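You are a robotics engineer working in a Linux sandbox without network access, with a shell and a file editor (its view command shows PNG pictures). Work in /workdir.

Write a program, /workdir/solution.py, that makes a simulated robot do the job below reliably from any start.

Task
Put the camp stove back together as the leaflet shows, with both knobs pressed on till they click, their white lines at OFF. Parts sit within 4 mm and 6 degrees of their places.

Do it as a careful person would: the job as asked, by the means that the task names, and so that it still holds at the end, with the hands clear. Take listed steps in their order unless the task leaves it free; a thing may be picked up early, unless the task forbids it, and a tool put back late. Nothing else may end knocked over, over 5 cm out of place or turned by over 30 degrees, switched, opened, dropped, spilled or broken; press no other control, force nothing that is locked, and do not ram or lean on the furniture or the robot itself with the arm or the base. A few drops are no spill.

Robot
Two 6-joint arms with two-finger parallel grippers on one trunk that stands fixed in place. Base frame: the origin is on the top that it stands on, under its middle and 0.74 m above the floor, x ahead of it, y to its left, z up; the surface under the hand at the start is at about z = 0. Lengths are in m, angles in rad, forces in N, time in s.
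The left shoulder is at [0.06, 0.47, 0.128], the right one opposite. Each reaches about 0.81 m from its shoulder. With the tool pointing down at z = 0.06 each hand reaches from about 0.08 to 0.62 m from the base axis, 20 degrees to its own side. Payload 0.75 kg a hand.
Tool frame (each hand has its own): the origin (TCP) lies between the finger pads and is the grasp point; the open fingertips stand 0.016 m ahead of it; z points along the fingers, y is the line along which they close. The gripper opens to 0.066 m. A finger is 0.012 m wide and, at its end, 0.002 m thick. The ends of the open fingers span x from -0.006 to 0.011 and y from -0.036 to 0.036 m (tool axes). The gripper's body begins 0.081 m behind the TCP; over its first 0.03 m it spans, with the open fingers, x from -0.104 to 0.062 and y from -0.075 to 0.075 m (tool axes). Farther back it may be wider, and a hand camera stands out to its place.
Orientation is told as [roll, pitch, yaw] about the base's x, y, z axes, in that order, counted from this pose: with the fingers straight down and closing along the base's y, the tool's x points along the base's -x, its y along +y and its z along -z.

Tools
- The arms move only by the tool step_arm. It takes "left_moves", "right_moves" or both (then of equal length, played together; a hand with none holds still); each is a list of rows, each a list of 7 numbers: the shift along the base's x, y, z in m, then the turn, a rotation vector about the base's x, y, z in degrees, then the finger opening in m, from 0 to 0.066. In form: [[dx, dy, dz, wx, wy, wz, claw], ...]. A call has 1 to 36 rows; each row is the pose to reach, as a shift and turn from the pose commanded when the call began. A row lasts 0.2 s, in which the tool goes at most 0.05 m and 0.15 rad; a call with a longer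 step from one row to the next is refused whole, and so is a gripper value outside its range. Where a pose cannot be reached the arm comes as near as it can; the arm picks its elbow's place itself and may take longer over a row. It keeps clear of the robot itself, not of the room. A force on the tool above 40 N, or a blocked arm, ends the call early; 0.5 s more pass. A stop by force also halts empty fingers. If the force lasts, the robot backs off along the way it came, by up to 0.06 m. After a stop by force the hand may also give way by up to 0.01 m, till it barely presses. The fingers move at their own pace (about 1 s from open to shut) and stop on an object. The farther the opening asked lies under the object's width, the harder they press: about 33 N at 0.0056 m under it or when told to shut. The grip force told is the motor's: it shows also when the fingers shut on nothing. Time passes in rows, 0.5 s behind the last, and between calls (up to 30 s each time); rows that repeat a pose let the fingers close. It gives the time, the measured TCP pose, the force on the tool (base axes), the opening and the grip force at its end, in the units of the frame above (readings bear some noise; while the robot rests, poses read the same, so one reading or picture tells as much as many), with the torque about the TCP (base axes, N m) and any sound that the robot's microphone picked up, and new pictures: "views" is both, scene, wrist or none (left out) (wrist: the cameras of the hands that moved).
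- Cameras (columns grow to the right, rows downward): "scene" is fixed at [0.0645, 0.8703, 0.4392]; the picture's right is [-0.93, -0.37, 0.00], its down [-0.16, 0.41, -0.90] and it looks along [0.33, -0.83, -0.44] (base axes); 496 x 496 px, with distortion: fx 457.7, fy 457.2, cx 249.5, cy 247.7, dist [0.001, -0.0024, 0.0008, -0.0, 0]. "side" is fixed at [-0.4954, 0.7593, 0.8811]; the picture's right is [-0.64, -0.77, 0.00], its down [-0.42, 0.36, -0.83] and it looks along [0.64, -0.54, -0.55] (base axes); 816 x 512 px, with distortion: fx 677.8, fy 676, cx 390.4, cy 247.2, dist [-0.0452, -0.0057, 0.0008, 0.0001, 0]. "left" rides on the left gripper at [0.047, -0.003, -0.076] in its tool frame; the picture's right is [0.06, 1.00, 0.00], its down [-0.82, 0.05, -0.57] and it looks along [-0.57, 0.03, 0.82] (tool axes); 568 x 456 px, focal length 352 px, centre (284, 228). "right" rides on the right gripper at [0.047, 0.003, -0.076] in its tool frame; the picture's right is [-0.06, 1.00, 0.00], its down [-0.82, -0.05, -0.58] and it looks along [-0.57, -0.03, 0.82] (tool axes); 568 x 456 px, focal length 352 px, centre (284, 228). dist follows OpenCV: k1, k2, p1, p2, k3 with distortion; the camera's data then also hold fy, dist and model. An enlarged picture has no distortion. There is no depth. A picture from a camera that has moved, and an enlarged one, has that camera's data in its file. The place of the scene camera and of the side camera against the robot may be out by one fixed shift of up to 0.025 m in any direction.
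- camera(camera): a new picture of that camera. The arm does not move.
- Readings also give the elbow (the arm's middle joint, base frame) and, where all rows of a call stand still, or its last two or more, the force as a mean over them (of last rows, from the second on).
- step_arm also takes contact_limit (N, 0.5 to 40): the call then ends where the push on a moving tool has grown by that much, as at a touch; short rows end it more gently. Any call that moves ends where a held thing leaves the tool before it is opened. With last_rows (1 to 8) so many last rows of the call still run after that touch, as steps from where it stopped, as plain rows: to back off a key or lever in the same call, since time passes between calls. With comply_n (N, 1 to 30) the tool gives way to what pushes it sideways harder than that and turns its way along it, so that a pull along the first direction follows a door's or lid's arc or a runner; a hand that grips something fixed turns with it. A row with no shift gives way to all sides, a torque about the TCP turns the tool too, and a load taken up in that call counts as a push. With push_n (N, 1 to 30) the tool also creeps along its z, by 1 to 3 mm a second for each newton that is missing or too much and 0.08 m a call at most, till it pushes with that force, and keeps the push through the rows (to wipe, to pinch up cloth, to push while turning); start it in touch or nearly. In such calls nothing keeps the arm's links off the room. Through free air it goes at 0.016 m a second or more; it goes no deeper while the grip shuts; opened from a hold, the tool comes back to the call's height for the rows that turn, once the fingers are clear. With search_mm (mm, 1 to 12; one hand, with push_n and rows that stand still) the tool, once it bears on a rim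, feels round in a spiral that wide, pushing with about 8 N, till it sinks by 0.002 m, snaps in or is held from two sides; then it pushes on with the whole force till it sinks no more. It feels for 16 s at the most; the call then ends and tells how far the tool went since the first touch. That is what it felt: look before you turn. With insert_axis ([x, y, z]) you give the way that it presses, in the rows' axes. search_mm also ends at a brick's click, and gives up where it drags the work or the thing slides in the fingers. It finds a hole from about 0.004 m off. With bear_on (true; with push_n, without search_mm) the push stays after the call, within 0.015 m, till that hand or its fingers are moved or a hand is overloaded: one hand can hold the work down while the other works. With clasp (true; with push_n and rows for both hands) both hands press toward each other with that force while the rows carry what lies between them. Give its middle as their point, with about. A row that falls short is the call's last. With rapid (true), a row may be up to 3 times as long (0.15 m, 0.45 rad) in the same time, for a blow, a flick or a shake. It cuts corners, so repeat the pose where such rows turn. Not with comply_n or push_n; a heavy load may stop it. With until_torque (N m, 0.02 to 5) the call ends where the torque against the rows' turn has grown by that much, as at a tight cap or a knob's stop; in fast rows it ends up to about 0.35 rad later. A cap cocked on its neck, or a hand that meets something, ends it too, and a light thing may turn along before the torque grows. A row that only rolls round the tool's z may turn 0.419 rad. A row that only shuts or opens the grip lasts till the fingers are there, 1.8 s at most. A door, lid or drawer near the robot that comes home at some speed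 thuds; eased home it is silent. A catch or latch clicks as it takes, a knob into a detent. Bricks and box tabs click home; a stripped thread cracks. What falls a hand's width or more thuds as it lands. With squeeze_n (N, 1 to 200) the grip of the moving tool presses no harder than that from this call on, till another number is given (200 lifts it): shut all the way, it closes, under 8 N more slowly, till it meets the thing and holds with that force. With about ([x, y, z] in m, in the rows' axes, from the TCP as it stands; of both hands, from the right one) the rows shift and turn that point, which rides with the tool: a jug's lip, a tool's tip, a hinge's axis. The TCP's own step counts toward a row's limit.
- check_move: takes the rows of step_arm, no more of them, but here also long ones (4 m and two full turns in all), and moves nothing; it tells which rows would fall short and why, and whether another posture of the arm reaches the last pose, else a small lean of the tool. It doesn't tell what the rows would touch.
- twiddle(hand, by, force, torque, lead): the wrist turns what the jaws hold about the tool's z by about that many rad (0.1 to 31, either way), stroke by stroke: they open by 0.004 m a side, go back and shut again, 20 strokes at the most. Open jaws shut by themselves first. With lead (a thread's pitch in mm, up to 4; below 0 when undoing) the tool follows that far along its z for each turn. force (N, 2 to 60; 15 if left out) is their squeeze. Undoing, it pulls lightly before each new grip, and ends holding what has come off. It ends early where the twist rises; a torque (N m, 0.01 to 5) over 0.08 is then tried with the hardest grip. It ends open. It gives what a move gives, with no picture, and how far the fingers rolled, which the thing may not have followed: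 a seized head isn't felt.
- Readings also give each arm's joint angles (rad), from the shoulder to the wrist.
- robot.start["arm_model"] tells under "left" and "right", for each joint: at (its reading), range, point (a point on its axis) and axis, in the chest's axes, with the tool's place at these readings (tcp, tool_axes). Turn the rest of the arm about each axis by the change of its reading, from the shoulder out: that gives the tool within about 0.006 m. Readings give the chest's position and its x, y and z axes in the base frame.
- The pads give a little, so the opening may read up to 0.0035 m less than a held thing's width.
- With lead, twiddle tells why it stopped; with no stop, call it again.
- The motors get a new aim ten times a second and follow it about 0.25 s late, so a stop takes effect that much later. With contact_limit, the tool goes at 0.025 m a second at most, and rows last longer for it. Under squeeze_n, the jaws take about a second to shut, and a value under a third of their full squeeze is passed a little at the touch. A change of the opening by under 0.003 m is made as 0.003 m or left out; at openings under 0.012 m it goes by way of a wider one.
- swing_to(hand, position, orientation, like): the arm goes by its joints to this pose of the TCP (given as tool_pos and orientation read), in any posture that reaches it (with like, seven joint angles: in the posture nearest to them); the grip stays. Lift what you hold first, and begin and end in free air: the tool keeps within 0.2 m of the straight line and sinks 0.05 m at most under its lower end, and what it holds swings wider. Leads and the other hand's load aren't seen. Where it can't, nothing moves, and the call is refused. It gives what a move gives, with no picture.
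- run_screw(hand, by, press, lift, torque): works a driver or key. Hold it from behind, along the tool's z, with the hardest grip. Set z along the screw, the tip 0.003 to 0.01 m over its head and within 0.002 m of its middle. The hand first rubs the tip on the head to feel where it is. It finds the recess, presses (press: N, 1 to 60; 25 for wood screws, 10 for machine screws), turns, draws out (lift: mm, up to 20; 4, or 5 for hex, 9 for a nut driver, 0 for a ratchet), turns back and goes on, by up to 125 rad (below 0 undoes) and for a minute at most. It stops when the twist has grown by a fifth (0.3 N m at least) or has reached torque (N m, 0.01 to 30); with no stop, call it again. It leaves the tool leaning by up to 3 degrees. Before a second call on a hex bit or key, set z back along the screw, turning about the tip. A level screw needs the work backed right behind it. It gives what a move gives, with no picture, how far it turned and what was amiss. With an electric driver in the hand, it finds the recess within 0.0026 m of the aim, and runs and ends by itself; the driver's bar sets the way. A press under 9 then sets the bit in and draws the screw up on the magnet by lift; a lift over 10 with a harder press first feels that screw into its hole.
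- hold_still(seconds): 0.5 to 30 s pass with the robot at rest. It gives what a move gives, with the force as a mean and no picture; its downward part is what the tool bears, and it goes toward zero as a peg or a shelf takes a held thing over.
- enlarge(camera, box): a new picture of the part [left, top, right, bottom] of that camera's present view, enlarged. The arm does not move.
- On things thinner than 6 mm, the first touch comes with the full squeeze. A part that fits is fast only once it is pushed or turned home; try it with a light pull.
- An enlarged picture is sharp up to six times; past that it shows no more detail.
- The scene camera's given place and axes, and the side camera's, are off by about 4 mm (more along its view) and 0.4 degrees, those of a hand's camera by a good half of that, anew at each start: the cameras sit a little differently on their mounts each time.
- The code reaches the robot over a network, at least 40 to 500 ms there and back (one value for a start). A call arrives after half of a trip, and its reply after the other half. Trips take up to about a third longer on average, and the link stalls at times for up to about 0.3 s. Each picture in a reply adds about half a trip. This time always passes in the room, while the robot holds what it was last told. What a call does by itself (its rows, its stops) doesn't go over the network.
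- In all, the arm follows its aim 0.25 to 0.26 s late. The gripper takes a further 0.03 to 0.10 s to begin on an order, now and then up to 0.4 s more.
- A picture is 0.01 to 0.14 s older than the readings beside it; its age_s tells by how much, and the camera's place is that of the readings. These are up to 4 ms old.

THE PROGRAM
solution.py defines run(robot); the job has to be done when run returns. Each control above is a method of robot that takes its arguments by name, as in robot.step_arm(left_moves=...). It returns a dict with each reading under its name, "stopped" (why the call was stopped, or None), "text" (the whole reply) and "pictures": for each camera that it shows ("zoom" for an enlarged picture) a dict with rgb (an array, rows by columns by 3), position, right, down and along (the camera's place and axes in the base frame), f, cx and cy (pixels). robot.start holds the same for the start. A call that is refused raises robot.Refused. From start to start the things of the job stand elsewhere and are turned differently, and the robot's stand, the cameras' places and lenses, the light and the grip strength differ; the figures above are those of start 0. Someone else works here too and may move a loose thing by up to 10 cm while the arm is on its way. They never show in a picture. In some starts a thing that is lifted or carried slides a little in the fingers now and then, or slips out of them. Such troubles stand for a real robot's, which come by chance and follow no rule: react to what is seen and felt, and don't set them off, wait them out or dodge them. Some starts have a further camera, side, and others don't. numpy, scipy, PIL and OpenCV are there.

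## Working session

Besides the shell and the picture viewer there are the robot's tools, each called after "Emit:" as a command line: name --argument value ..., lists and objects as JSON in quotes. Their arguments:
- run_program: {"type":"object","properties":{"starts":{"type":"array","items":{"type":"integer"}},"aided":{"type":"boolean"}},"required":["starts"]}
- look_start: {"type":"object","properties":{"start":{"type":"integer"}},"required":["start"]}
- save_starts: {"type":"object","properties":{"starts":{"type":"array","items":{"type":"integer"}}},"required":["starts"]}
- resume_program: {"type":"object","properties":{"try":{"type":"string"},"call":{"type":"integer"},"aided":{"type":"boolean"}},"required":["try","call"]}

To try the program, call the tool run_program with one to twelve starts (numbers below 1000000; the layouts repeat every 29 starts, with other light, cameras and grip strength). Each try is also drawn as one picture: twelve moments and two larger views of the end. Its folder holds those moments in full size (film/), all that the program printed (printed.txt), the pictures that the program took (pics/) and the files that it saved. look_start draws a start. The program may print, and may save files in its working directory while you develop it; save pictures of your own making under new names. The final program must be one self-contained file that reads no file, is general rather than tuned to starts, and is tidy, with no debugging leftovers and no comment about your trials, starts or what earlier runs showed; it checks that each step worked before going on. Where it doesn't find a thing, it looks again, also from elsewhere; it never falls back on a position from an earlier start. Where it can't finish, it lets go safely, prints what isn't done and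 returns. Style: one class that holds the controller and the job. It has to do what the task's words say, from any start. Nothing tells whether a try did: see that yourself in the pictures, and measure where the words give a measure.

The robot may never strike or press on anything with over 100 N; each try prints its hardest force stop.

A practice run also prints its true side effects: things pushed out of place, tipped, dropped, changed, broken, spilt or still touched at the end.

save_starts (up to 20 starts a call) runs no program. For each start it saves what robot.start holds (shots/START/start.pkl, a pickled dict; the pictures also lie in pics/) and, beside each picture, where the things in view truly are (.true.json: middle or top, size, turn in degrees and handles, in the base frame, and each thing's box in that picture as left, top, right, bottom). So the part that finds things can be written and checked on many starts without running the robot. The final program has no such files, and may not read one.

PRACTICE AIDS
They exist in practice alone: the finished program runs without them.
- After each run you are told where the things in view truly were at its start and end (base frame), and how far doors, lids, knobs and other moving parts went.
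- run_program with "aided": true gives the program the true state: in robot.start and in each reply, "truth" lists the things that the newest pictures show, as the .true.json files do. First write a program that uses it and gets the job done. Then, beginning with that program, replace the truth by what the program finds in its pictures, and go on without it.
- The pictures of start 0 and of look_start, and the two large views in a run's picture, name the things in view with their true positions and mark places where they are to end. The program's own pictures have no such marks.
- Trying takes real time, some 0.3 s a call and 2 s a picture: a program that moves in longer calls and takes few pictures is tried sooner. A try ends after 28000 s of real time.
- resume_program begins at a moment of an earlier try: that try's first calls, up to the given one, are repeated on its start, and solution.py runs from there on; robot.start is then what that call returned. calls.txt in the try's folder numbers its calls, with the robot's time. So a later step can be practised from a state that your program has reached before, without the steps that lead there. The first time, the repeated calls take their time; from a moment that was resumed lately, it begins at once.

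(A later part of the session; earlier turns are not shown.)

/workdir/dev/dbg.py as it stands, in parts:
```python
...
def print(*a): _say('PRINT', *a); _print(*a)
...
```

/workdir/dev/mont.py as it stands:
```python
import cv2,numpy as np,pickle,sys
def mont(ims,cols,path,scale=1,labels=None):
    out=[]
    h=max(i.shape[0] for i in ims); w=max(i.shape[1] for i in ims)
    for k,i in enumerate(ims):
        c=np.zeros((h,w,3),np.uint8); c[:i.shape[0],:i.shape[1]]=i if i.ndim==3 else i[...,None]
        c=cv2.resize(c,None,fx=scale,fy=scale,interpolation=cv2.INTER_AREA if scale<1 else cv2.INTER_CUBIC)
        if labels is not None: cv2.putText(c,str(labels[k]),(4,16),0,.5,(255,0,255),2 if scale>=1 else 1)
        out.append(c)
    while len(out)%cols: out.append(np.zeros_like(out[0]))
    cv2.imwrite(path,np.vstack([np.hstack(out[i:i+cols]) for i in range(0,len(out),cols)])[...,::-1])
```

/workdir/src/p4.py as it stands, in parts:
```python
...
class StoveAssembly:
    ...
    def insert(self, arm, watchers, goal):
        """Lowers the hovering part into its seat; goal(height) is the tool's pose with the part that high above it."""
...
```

```bash
cd /workdir && head -c 600 runs/027_start1034/calls.txt; echo; ls runs/027_start1034/pics | grep png | tr '\n' ' '
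```

```text
1 1.9 s step_arm
2 3.1 s step_arm
3 6.7 s step_arm
4 7.9 s step_arm
5 10.8 s step_arm
6 12.0 s step_arm
7 15.2 s step_arm
8 16.4 s step_arm
9 19.1 s step_arm
10 20.3 s step_arm
11 23.0 s step_arm
12 24.1 s step_arm
13 26.8 s step_arm
14 27.9 s step_arm
15 30.4 s step_arm
16 31.6 s step_arm
17 37.9 s step_arm
18 39.1 s step_arm
19 41.7 s step_arm
20 42.9 s step_arm
21 44.3 s step_arm
22 45.5 s step_arm
23 46.7 s step_arm
24 47.9 s step_arm
25 49.4 s step_arm
26 51.0 s step_arm
27 54.4 s step_arm
28 55.5 s step_arm
29 57.0 s step_arm
30 58.1 s step_arm
31 59.3 s step_arm
32 60.4 s step_arm
33 61
000_left.png 000_right.png 000_scene.png 000_side.png 002_left.png 002_right.png 005_left.png 005_right.png 007_left.png 007_right.png 010_left.png 010_right.png 013_left.png 013_right.png 015_left.png 015_right.png 018_left.png 018_right.png 021_left.png 021_right.png 024_left.png 026_left.png 036_left.png 042_left.png 054_left.png 060_left.png 064_right.png 066_right.png 074_right.png 077_right.png 079_right.png 089_right.png 093_right.png 102_right.png 104_right.png 113_right.png 119_right.png 122_right.png 130_right.png 142_right.png 147_right.png 150_left.png 153_left.png 163_left.png 173_left.png 182_left.png 186_left.png 190_right.png 192_right.png 198_right.png 200_right.png 208_right.png 213_right.png 225_right.png 229_right.png 233_left.png 235_left.png 244_left.png 249_left.png 254_left.png 262_left.png 266_left.png 270_left.png 274_right.png 276_right.png 285_right.png 289_right.png 295_right.png 299_right.png 303_left.png 305_left.png 313_left.png 318_left.png 322_left.png 326_left.png 329_right.png 332_right.png 339_right.png 343_right.png 350_right.png 354_right.png 357_left.png 359_left.png 367_left.png 373_left.png 385_left.png 390_left.png 393_right.png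 399_right.png 401_right.png 403_right.png 415_right.png 417_right.png 431_right.png 433_right.png 444_right.png 446_right.png 458_right.png 460_right.png 473_right.png 476_right.png 487_right.png 489_right.png 500_right.png 503_right.png 514_right.png 516_right.png 527_right.png 530_right.png 541_right.png 543_right.png 
```

```bash
cd /workdir && cat > dev/mpf.py <<'E'
"""mpf.py SCALE run name,name,... -> /tmp/a.png (from pics/)"""
import sys,cv2,numpy as np
sys.path.insert(0,'/workdir/dev')
from mont import mont
scale=float(sys.argv[1]); run=sys.argv[2]; names=sys.argv[3].split(',')
ims=[cv2.imread(f'/workdir/runs/{run}/pics/{n}.png')[...,::-1].copy() for n in names]
ims=[(255*(i/255)**.8).astype(np.uint8) for i in ims]
mont(ims,min(len(ims),int(1750/(568*scale))),'/tmp/a.png',scale,names)
E
python dev/mpf.py 0.75 027_start1034 010_right,015_right,018_right,021_right,119_right,122_right,393_right,399_right,401_right,403_right,415_right,417_right; cat runs/027_start1034/pics/401_right.json; sed -n 355,400p runs/027_start1034/calls.txt | tr '\n' ';'
```

```text
{"position": [0.3518, -0.3376, 0.1721], "right": [0.1176, 0.9907, -0.0698], "down": [0.7719, -0.0469, 0.6341], "along": [0.6248, -0.1285, -0.7701], "f": 352.3, "cx": 284.0, "cy": 228.0, "age_s": 0.099}355 551.6 s step_arm;356 553.8 s step_arm;357 555.0 s step_arm;358 556.4 s step_arm;359 557.5 s step_arm;360 558.7 s step_arm;361 559.9 s step_arm;362 561.5 s step_arm;363 562.8 s step_arm;364 564.4 s step_arm;365 565.8 s step_arm;366 567.2 s step_arm;367 568.6 s step_arm;368 569.8 s step_arm;369 571.7 s step_arm;370 572.8 s step_arm;371 574.3 s step_arm;372 575.5 s step_arm;373 576.6 s step_arm;374 577.8 s step_arm;375 578.9 s step_arm;376 580.2 s step_arm;377 581.7 s step_arm;378 583.3 s step_arm;379 584.9 s step_arm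;380 586.8 s step_arm;381 588.2 s step_arm;382 589.6 s step_arm;383 590.8 s step_arm;384 592.7 s step_arm;385 593.9 s step_arm;386 595.3 s step_arm;387 596.5 s step_arm;388 597.9 s step_arm;389 599.0 s step_arm;390 600.6 s step_arm;391 602.0 s step_arm;392 603.5 s step_arm;393 605.5 s step_arm;394 607.0 s step_arm;395 608.4 s step_arm;396 609.6 s step_arm;397 611.5 s step_arm;398 612.7 s step_arm;399 614.1 s step_arm;400 615.2 s step_arm;
```

View /tmp/a.png

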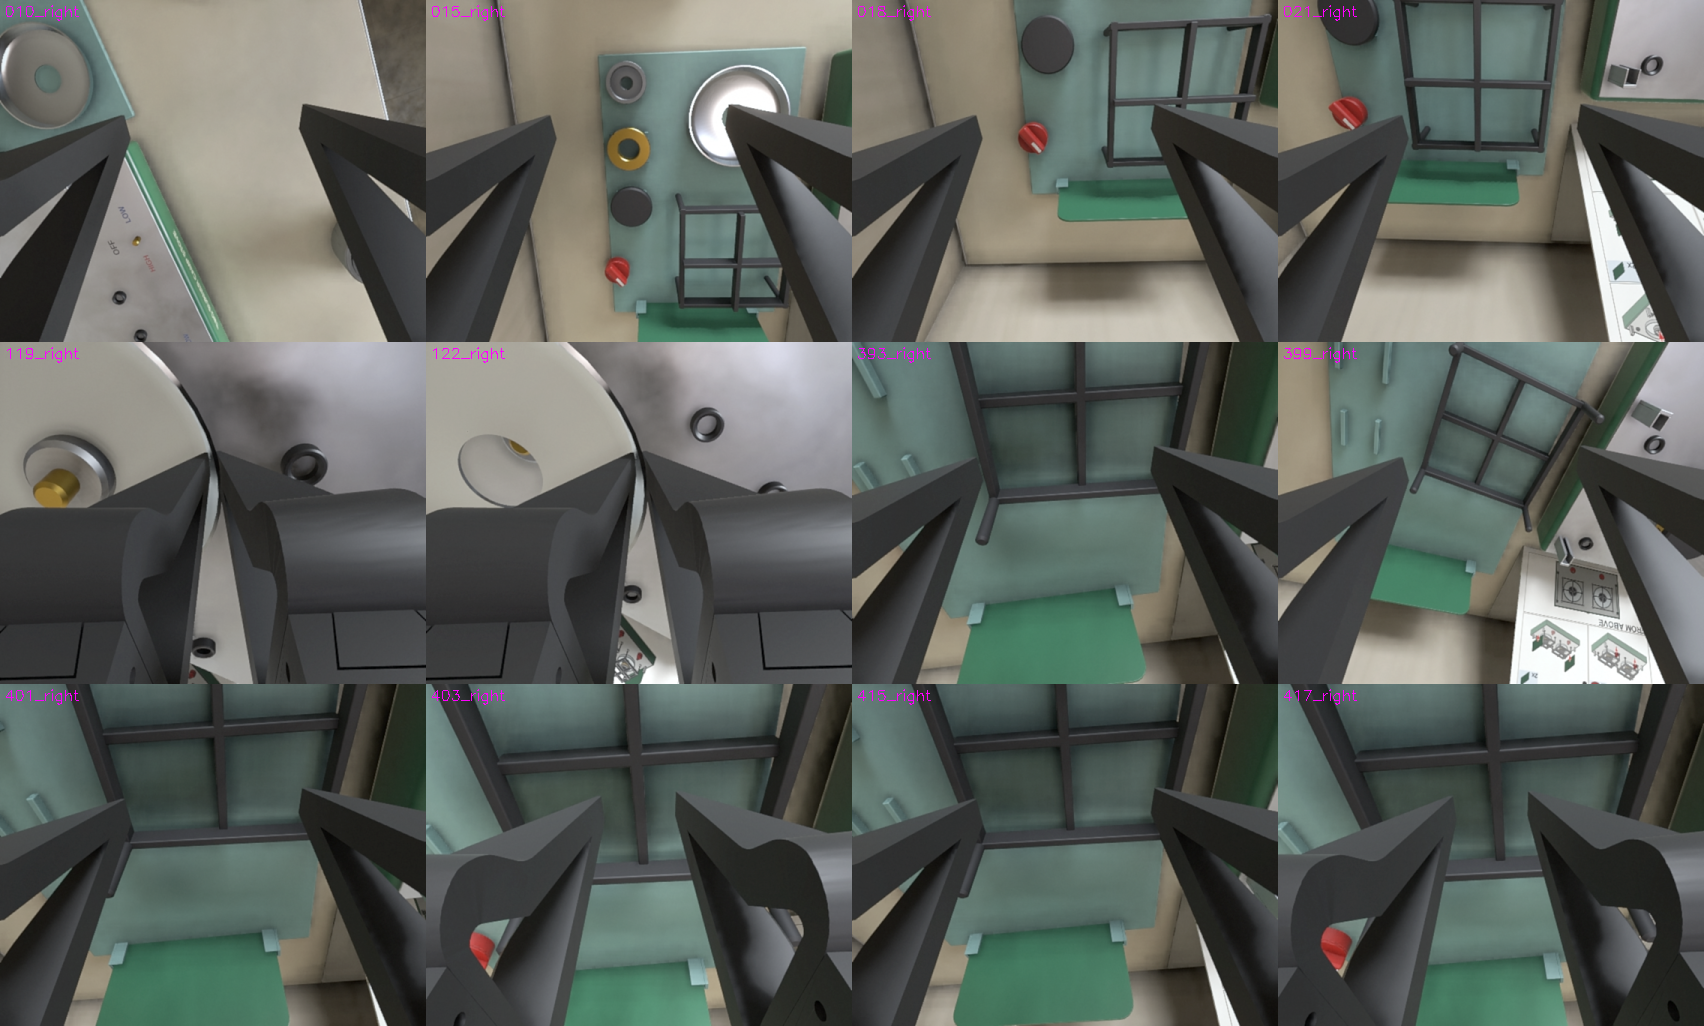

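```bash
cd /workdir && python dev/mpf.py 0.75 027_start1034 064_right,066_right,074_right,077_right,079_right,089_right,093_right,190_right,192_right,198_right,200_right,274_right; ls runs/027_start1034/film; for n in 064 066 074 077 079 089 093 190 192 198 200; do echo $n $(cut -c1-45 runs/027_start1034/pics/${n}_right.json); done
```

```text
00_0s.png
01_38s.png
02_62s.png
03_97s.png
04_139s.png
05_195s.png
06_243s.png
07_340s.png
08_469s.png
09_616s.png
10_686s.png
11_765s.png
064 {"position": [0.2884, -0.4218, 0.172], "right
066 {"position": [0.2878, -0.4186, 0.1239], "righ
074 {"position": [0.2308, -0.3918, 0.3079], "righ
077 {"position": [0.3132, -0.3616, 0.1756], "righ
079 {"position": [0.3127, -0.3625, 0.1294], "righ
089 {"position": [0.3292, -0.1187, 0.1941], "righ
093 {"position": [0.3309, -0.1273, 0.1793], "righ
190 {"position": [0.2222, -0.4815, 0.1747], "righ
192 {"position": [0.3992, -0.3731, 0.3079], "righ
198 {"position": [0.2233, -0.4819, 0.1787], "righ
200 {"position": [0.2282, -0.4833, 0.1241], "righ
```

View /tmp/a.png

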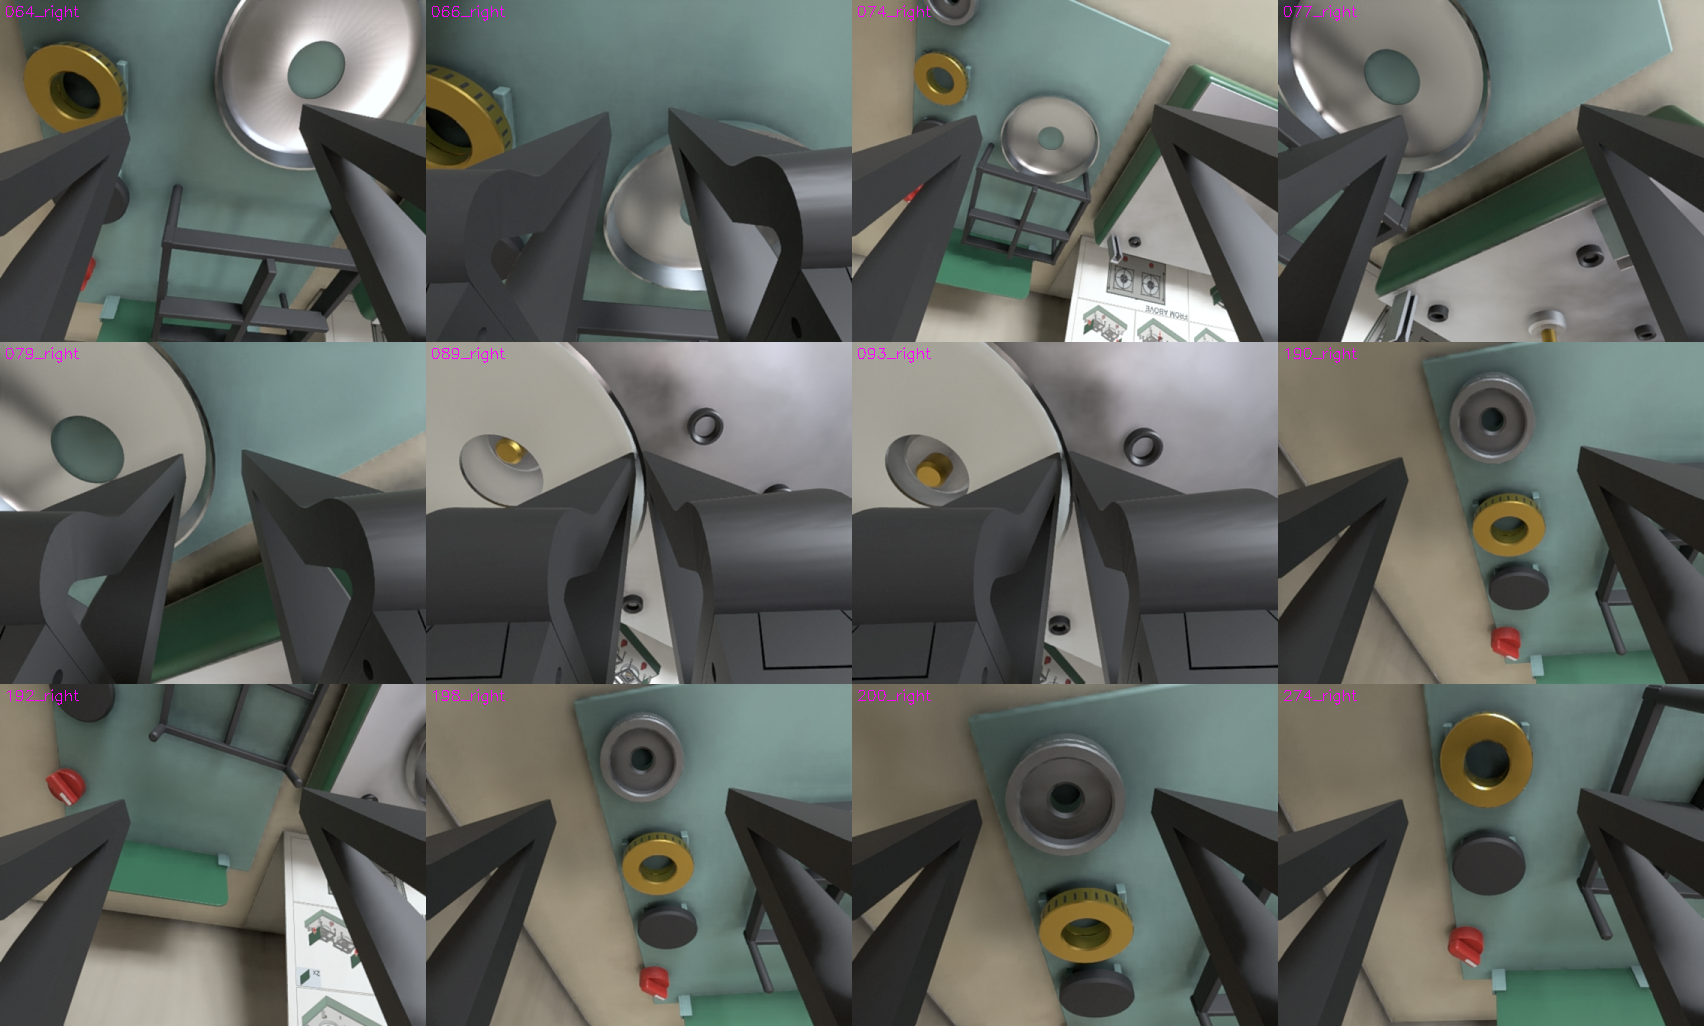

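```bash
cd /workdir && python - <<'E'
import cv2,numpy as np,glob
fs=sorted(glob.glob('runs/027_start1034/film/*.png'))
print([ (f,cv2.imread(f).shape) for f in fs[:2]])
ims=[cv2.imread(f) for f in fs[3:7]]
a=np.vstack([np.hstack(ims[:2]),np.hstack(ims[2:])]); print(a.shape)
cv2.imwrite('/tmp/a.png',a)
E
sed -n 58,90p runs/027_start1034/calls.txt | tr '\n' ';'; cat src/p2.py
```

```text
[('runs/027_start1034/film/00_0s.png', (400, 640, 3)), ('runs/027_start1034/film/01_38s.png', (400, 640, 3))]
(800, 1280, 3)
58 100.3 s step_arm;59 103.8 s step_arm;60 104.9 s step_arm;61 107.8 s step_arm;62 109.0 s step_arm;63 110.4 s step_arm;64 111.6 s step_arm;65 112.7 s step_arm;66 114.0 s step_arm;67 115.5 s step_arm;68 117.1 s step_arm;69 121.6 s step_arm;70 122.7 s step_arm;71 124.3 s step_arm;72 125.4 s step_arm;73 126.6 s step_arm;74 128.1 s step_arm;75 129.3 s step_arm;76 130.4 s step_arm;77 131.6 s step_arm;78 132.8 s step_arm;79 134.0 s step_arm;80 135.2 s step_arm;81 136.3 s step_arm;82 138.2 s step_arm;83 139.5 s step_arm;84 140.9 s step_arm;85 142.1 s step_arm;86 143.3 s step_arm;87 144.6 s step_arm;88 145.7 s step_arm;89 146.9 s step_arm;90 148.1 s step_arm;
# ---------------------------------------------------------------- the stove, its parts and the hand (sizes in mm)

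PLATE_HEIGHT, BOARD_HEIGHT = 60 * MM, 8 * MM
BURNER, SPINDLE, SLOT, LEG = (25, 98), (-98, 98), (16.7, 194), 66
REST = (-94, 46)  # a free spot on the plate
SIDES = (1, -1)
CORNERS = [(i, j) for i in SIDES for j in SIDES]

SOCKETS = [lathe([(5.2, 0), (5.2, 4), (6.8, 5.7), (8.4, 5.7), (8.4, 0)],
                 (BURNER[0] + i * LEG, s * BURNER[1] + j * LEG), 'dark', False) for s in SIDES for i, j in CORNERS]
JETS = [lathe([(0, 22), (4.8, 22), (6, 19), (6, 10)], (BURNER[0], s * BURNER[1]), 'brass', False) for s in SIDES]
SPINDLES = [lathe([(0, 12), (3.2, 12), (4, 10.5), (4, 0)], (SPINDLE[0], s * SPINDLE[1]), 'brass', False) for s in SIDES]
BOSSES = [lathe([(6, 10), (14.5, 10), (16, 6), (16, 0)], (BURNER[0], s * BURNER[1]), 'any', False) for s in SIDES]
POSTS = [block((SLOT[0] + i * 74, SLOT[0] + i * 88.4), (j * SLOT[1] - 5.2, j * SLOT[1] + 5.2), (0, 35), 'any', False)
         for i, j in CORNERS]
STOVE = SOCKETS + JETS + SPINDLES + BOSSES + POSTS

DRIP_RING = [lathe([(17, 0), (17, 1.9), (55.4, 4.6), (58.3, 18), (60, 18), (56.6, 3), (17, 0)], cue='any')]
BASE = [lathe([(6.7, 0), (6.7, 10.1), (8, 12.6), (18.7, 12.6), (18.7, 18), (19.7, 19), (24, 19), (24, 0), (6.7, 0)],
              cue='any')]
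FLAME_RING = [lathe([(13.9, 0), (13.7, 16), (14.7, 17), (26.4, 17), (27, 16.2), (27, 6.2), (18, 6), (16.9, 0),
                     (13.9, 0)], cue='brass')]
DISC = [lathe([(0, 15), (26.5, 15), (28.5, 12.65), (28.5, 6.15), (13, 6), (12, 0), (0, 0)], cue='dark')]
BARS = [((at - 2.9, at + 2.9), z) for at, z in ((-LEG, (45.5, 58)), (LEG, (45.5, 58)), (0, (55.4, 68)))]
SUPPORT = ([lathe([(0, 58), (3.75, 58), (3.75, 3), (2, 0), (0, 0)], (i * LEG, j * LEG), 'dark', False)
            for i, j in CORNERS]
           + [block((-LEG, LEG), across, z, 'dark', False) for across, z in BARS]
           + [block(across, (-LEG, LEG), z, 'dark', False) for across, z in BARS])
KNOB = [lathe([(0, 13), (17.9, 13), (17.9, 0), (0, 0)], cue='red'),
        hull([(i * x, j * y, z) for i, j in CORNERS for x, y, z in ((16.7, 5.6, 12), (16.7, 5.6, 22), (14.7, 3.6, 25))],
             'red', False),
        block((1.75, 16), (-1.75, 1.75), (24.8, 25.2), 'white')]
SHIELD = [hull([(i * (73 + 12 * np.cos(a)), j * 1.5, 47.5 + k * (35.5 + 12 * np.sin(a)))
                for i, j in CORNERS for k in SIDES for a in np.linspace(0, np.pi / 2, 5)], 'green', False)]

PAD = np.array([3, 0, 13]) * MM  # where the fingertips bear on what they hold
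BLADE = [(8, 0, 16), (-1.7, 0, 16), (8, 2.5, 16), (-1.7, 2.5, 16),
         (21.6, 6.7, -50), (-25.7, 6.7, -50), (24.6, 20.7, -50), (-25.7, 20.7, -50)]


def fingers(opening):
    """The two blades and their two roots in the tool's frame."""
    half = opening / MM / 2
    return ([hull([(x, s * (half + y), z) for x, y, z in BLADE], 'dark', False) for s in SIDES]
            + [block((-25.7, 26), (s * (half + 4.5), s * (half + 42)), (-68, -45)) for s in SIDES])


def hand(opening):
    """The fingers, the gripper's body, its bracket, its camera and the wrist."""
    return fingers(opening) + [block((-30, 30), (-75, 75), (-111, -60)), block((-104, -30), (-25, 25), (-160, -95)),
                               block((30, 62), (-22, 22), (-90, -66)), block((-30, 30), (-30, 30), (-220, -111))]


# What stands round the work, in the stove's frame: the walls, the stove's body and the leaflet.
WALLS = [block((380, 900), (-900, 900), (-100, 900)), block((-900, 900), (-900, -605), (-100, 900))]
FIXTURES = WALLS + [block((-130, 130), (-210, 210), (-60, 0)),
                    hull([(x, s * 228, z) for s in SIDES for x, z in ((145, -60), (295, 210), (360, 210), (360, -60))])]
FOOT = [hull([(r * np.cos(a), r * np.sin(a), z) for a in np.arange(12) * np.pi / 6 for z in (-20, top)])
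        for r, top in ((118, 75), (95, 130), (75, 200))]


def cloud(shape):
    """Points all over the corners and edges of a shape."""
    return np.vstack([np.vstack([s.corners, sharp_edges(s, 8 * MM)[:, :3]]) if s.profile is None else s.corners
                      for s in shape])


def distance(shape, points):
    """About how far the nearest of the points lies outside a shape of convex solids (below 0: inside)."""
    return min((s.planes[:, :3] @ points.T + s.planes[:, 3:]).max(0).min() for s in shape) if len(points) else np.inf


# ---------------------------------------------------------------- kinematics

JOINTS = [0, 1, 3, 4, 5, 6]
WAIST_LIMIT = 1.37  # beyond this the arm meets the trunk
WRIST_LIMIT = 0.2  # the wrist doesn't pass through the straight


def chain(arm, q):
    """The tool's pose at the joint angles q, with each joint's axis and a point on it."""
    rot, pos, axes, points = np.eye(3), np.zeros(3), [], []
    for axis, point, angle in zip(arm.axes, arm.points, q - arm.zero):
        axes.append(rot @ axis)
        points.append(rot @ point + pos)
        rot = rot @ turn(axis * angle)
        pos = points[-1] - rot @ point
    return pose(rot, pos) @ arm.home, np.array(axes), np.array(points)


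def joints_for(arm, T, q):
    """The joint angles next to q at which the tool reads as T; None if there are none."""
    for _ in range(30):
        now, axes, points = chain(arm, q)
        error = np.r_[T[:3, 3] - now[:3, 3], cv2.Rodrigues(T[:3, :3] @ now[:3, :3].T)[0].ravel()]
        if abs(error).max() < 2e-5:
            return q
        J = np.c_[np.cross(axes, now[:3, 3] - points), axes].T
        move = np.linalg.solve(J.T @ J + 1e-5 * np.eye(6), J.T @ error)
        q = q + move * min(1, 0.6 / abs(move).max())
    return None


# What is estimated for each arm: 6 joint offsets, sag of shoulder and elbow, tilt and height of the stand,
# turn and shift of the hand, and the stove's x, y and heading.
STATE_DOUBT = np.r_[np.array([1.2, 1.2, 1.2, 3, 3, 3]) * DEG, 0.02, 0.02, 0.1 * DEG, 0.1 * DEG, 4 * MM,
                    [0.3 * DEG] * 3, [0.7 * MM] * 3, 0.1, 0.1, 5 * DEG]
STATE_DRIFT = np.r_[[0.01 * DEG] * 6, [0] * 5, [0.02 * DEG] * 3, [0.05 * MM] * 3, 0.05 * MM, 0.05 * MM, 0.01 * DEG]
HAND, PLACE = slice(11, 17), slice(17, 20)


def joint_errors(arm, q, x):
    T, _, points = chain(arm, q)
    return x[:6] + np.r_[0, x[6:8] * (norm(T[:2, 3] - points[1:3, :2], axis=1) - 0.35), 0, 0, 0]


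def stand(x):
    return pose(turn((x[8], x[9], 0)), (0, 0, x[10]))


def true_tool(arm, q, state=None):
    """Where the tool really is when the joints read q."""
    x = arm.state if state is None else state
    return nudge(stand(x) @ chain(arm, q + joint_errors(arm, q, x))[0], x[HAND])


def stretch(arm, T):
    """How far the wrist is from the shoulder with the tool at T."""
    return norm(T[:3, 3] - arm.hand_length * T[:3, 2] - arm.points[1])


def elbow_corner(arm, T):
    """The far corner of the upper arm with the tool at T."""
    reach = T[:3, 3] - arm.hand_length * T[:3, 2] - arm.points[1]
    angle = np.arctan2(reach[2], norm(reach[:2])) + np.arccos(min(norm(reach) / arm.length, 1)) + 11.3 * DEG
    return arm.points[1] + 0.3 * np.r_[np.cos(angle) * unit(reach[:2]), np.sin(angle)]


def aim(arm, T, q=None):
    """The joint readings that really put the tool at T, elbow up; None if the arm can't get there."""
    if stretch(arm, T) > arm.length - 2 * MM:
        return None
    if q is None:
        wrist = T[:2, 3] - arm.hand_length * T[:2, 2] - arm.points[0, :2]
        swing = np.angle((wrist @ (1, 1j)) / ((arm.points[4, :2] - arm.points[0, :2]) @ (1, 1j)))
        q = np.array([arm.zero[0] + swing * arm.axes[0, 2], 0, 1.4, 0, 1.6, 0])
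        q[5] = heading(inv(chain(arm, q)[0]) @ T) * np.sign(arm.axes[5] @ arm.home[:3, 2])
    q = joints_for(arm, inv(stand(arm.state)) @ T @ inv(nudge(np.eye(4), arm.state[HAND])), q)
    if q is None:
        return None
    q = q - joint_errors(arm, q, arm.state)
    return q if ((q > arm.limits[0] + 0.06) & (q < arm.limits[1] - 0.06)).all() else None


def stove_pose(state):
    x, y, angle = state[PLACE]
    return shift(x, y, PLATE_HEIGHT) @ spin(z=angle)


def dark_spots(pic):
    """Pixels of the small dark things in a picture."""
    grey = pic.smooth.max(2)
    around = cv2.morphologyEx(grey, cv2.MORPH_CLOSE, np.ones((35, 35)))
    _, _, boxes, _ = cv2.connectedComponentsWithStats(((grey < 0.6 * around) & (pic.hidden == 0)).astype(np.uint8))
    return np.array([(x + w / 2, y + h / 2) for x, y, w, h, area in boxes[1:]
                     if 40 < area < 2000 and 0.5 < w / h < 2 and area > 0.35 * w * h]).reshape(-1, 2)


def stove_guesses(pic, cam):
    """Camera-frame poses of the stove at which its sockets fall on dark spots of the picture, the best first."""
    pixels = dark_spots(pic)
    sockets = np.array([s.at + (0, 0, 4 * MM) for s in SOCKETS])
    spots, marks = on_level(pic, cam, pixels, PLATE_HEIGHT)[:, :2] @ (1, 1j), sockets[:, :2] @ (1, 1j)
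    matches = {}
    for a, b in zip(*np.triu_indices(len(spots), 1)):
        for i, j in zip(*np.nonzero(1 - np.eye(len(marks)))):
            scale = (spots[b] - spots[a]) / (marks[j] - marks[i])
            if abs(scale - 1) < 0.25:
                miss = abs((spots[a] + scale * (marks - marks[i]))[:, None] - spots)
                pairs = tuple((k, miss[k].argmin()) for k in np.flatnonzero(miss.min(1) < 12 * MM))
                if len(pairs) > 2:
                    origin = spots[a] - scale * marks[i]
                    matches[pairs] = shift(origin.real, origin.imag, PLATE_HEIGHT) @ spin(z=np.angle(scale))
    guesses = []
    for pairs in sorted(matches, key=len, reverse=True)[:8]:
        k, m = np.array(pairs).T
        start = inv(cam) @ matches[pairs]
        errors = lambda x: np.r_[(project(pic, apply(nudge(start, x), sockets[k])) - pixels[m]).ravel(),
                                 x[:3] / (4 * DEG), x[3:] / (20 * MM)]
        guesses.append(nudge(start, least_squares(errors, np.zeros(6), loss='soft_l1', x_scale=0.01).x))
    return guesses
```

View /tmp/a.png

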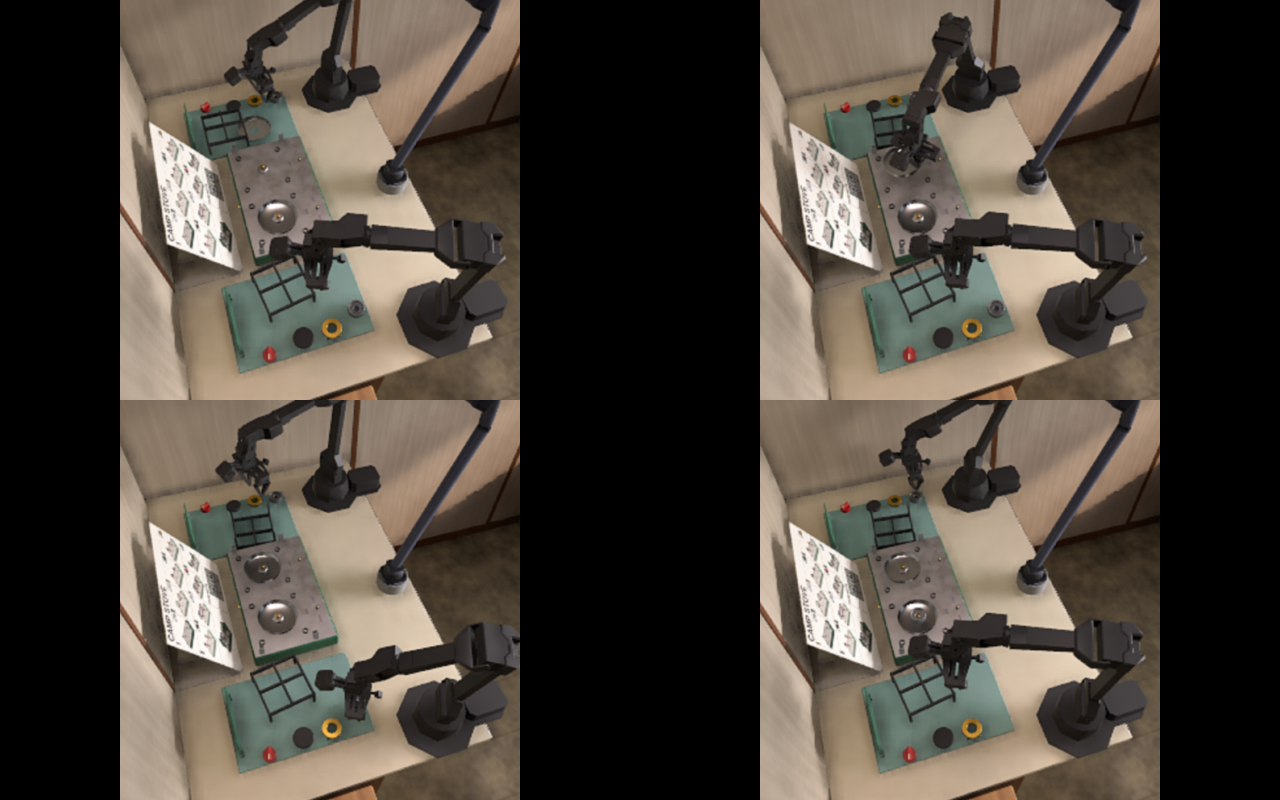

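```bash
cd /workdir && cat dev/dbg.py | head -150; ls runs | sed 's/_start.*//' | sort | uniq -c | tr '\n' ' '
```

```text
# ======== development only ========
import pickle as _pk, time as _tm, traceback as _tb
np.set_printoptions(suppress=True, linewidth=200, precision=1)
_out = []
_print = print
def _say(*a): _out.append(' '.join(map(str, a)))
def print(*a): _say('PRINT', *a); _print(*a)
def _g(x): return 'rot%s pos%s' % (np.round(x[:3] / DEG, 1), np.round(x[3:] / MM, 1))
class _Logged:
    def __init__(s, robot):
        s._r, s.start, s.Refused, s.log = robot, robot.start, robot.Refused, []
        s._add('start', {}, robot.start)
    def _add(s, name, k, r):
        r = dict(r)
        if 'pictures' in r:
            r['pictures'] = {c: {**p, 'rgb': cv2.imencode('.png', p['rgb'], [cv2.IMWRITE_PNG_COMPRESSION, 1])[1]} for c, p in r['pictures'].items()}
        s.log.append((name, k, r))
    def __getattr__(s, name):
        def call(**k):
            try: r = getattr(s._r, name)(**k)
            except s.Refused as e:
                s.log.append((name, k, {'refused': str(e)})); _say('REFUSED', name, e); raise
            s._add(name, k, r)
            odd = {a: b for a, b in r.items() if a not in s.start and not any(w in a for w in ('allow a turn', 'mean', 'hardest press', 'stops so far'))}
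            if name != 'check_move' and (odd or r.get('stopped')): _say('   #%d' % (len(s.log) - 1), name, r.get('stopped'), odd)
            return r
        return call
def _trace(name, show):
    f = getattr(StoveAssembly, name, None)
    if f is None: return
    def g(self, *a, **k):
        try: r = f(self, *a, **k)
        except Setback as e:
            _say('#%d' % (len(self.robot.log) - 1), name, 'SETBACK', e); raise
        try: text = show(self, r, *a, **k)
        except Exception as e: text = 'trace failed %r' % e
        if text: _say('#%d t%.0f' % (len(self.robot.log) - 1, self.reply['time_s']), name, text)
        return r
    setattr(StoveAssembly, name, g)
_fits = []
_fs = fit_shape
def fit_shape(*a, **k):
    f = _fs(*a, **k); _fits.append(f); del _fits[:-12]; return f
def _p(T): return '%s tilt %.0f head %.0f' % (np.round(T[:3, 3] / MM, 1), tilt(T) / DEG, heading(T) / DEG)
_fpl = fit_placed
def fit_placed(views, part, T):
    f = _fpl(views, part, T); _say('#', 'placed', _g(gap(T, f.T)), round(float(merit(f)), 2)); return f
_trace('find_stove', lambda s, r, arm, pic: '' if r else '%s failed' % arm.name)
_trace('calibrate', lambda s, r: '%s' % [(a.sightings, a.state[PLACE] * 1000) for a in s.arms])
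_trace('search', lambda s, r, arm, part, *a, **k: (r or k.get('lost') or part.name not in arm.loose) and '%s %s %s' % (arm.name, part.name, r and _p(arm.loose[part.name].T)))
_trace('inspect', lambda s, r, arm, item: _p(item.T))
_last = []
_fp = fit_part
def fit_part(*a, **k):
    f = _fp(*a, **k); _last[:] = [f]; return f
_trace('refit', lambda s, r, arm, item, *a: 'm%.2f %s' % (merit(_last[0]), _p(item.T)))
_trace('plan', lambda s, r, arm, item: '%s %s w%.0f lean %.0f pick %.0f place %.0f' % (arm.name, item.part.name, r.style.width / MM, np.arctan2(r.hold[2, 0], -r.hold[2, 2]) / DEG, heading(item.T @ r.stance @ r.hold @ DOWN) / DEG, heading(r.target @ r.hold @ DOWN) / DEG) + ' ROCK' * int(tilt(r.stance) > .01) + ('' if r.style.firm else ' REST tip %.0f' % (tilt(r.target) / DEG)))
_trace('measure_held', lambda s, r, arm, w: '%s seen%s m%.2f w%.1f %s off %s' % (r, ''.join(_seen[-len(w):]), merit(_fits[-1]), arm.width / MM, _g(gap(DOWN, arm.held.T)), _g(gap(s.seat(arm, arm.held.part) @ arm.held.plan.target, s.tool(arm) @ arm.held.T))))
_seen = []
_trace('sight_stove', lambda s, r, arm, pic: '' if _seen.append('-+'[int(r)]) or r or _fits[-1].total < 25 else '%s no: n %.0f/%d' % (arm.name, _fits[-1].count, _fits[-1].total))
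_trace('approach', lambda s, r, *a, **k: 'short %.1f aside %.1f' % (r[0] / MM, r[1] / MM))
_trace('insert', lambda s, r, *a: '' if r else 'FAILED')
for _n in ('pick', 'place', 'locate', 'put_back', 'set_down', 'let_go', 'park', 'survey'): _trace(_n, lambda *a, **k: '')
_trace('install', lambda s, r, arm, part: 'DONE %s %s' % (arm.name, part.name))
def _job(robot): StoveAssembly(robot).run()
def run(robot):
    robot = _Logged(robot)
    try: _job(robot)
    except Exception: _print(_tb.format_exc()); _say(_tb.format_exc())
    finally:
        _pk.dump(robot.log, open('log.pkl', 'wb')); open('trace.txt', 'w').write('\n'.join(_out) + '\n')
      1 002       1 004       1 005       2 006       1 007      12 008       4 009       1 010       2 011       1 012       1 013       1 014       1 015       4 016       8 017       1 018       2 019       8 020      12 021       2 022       2 023      10 024      12 025      12 026      12 027 
```

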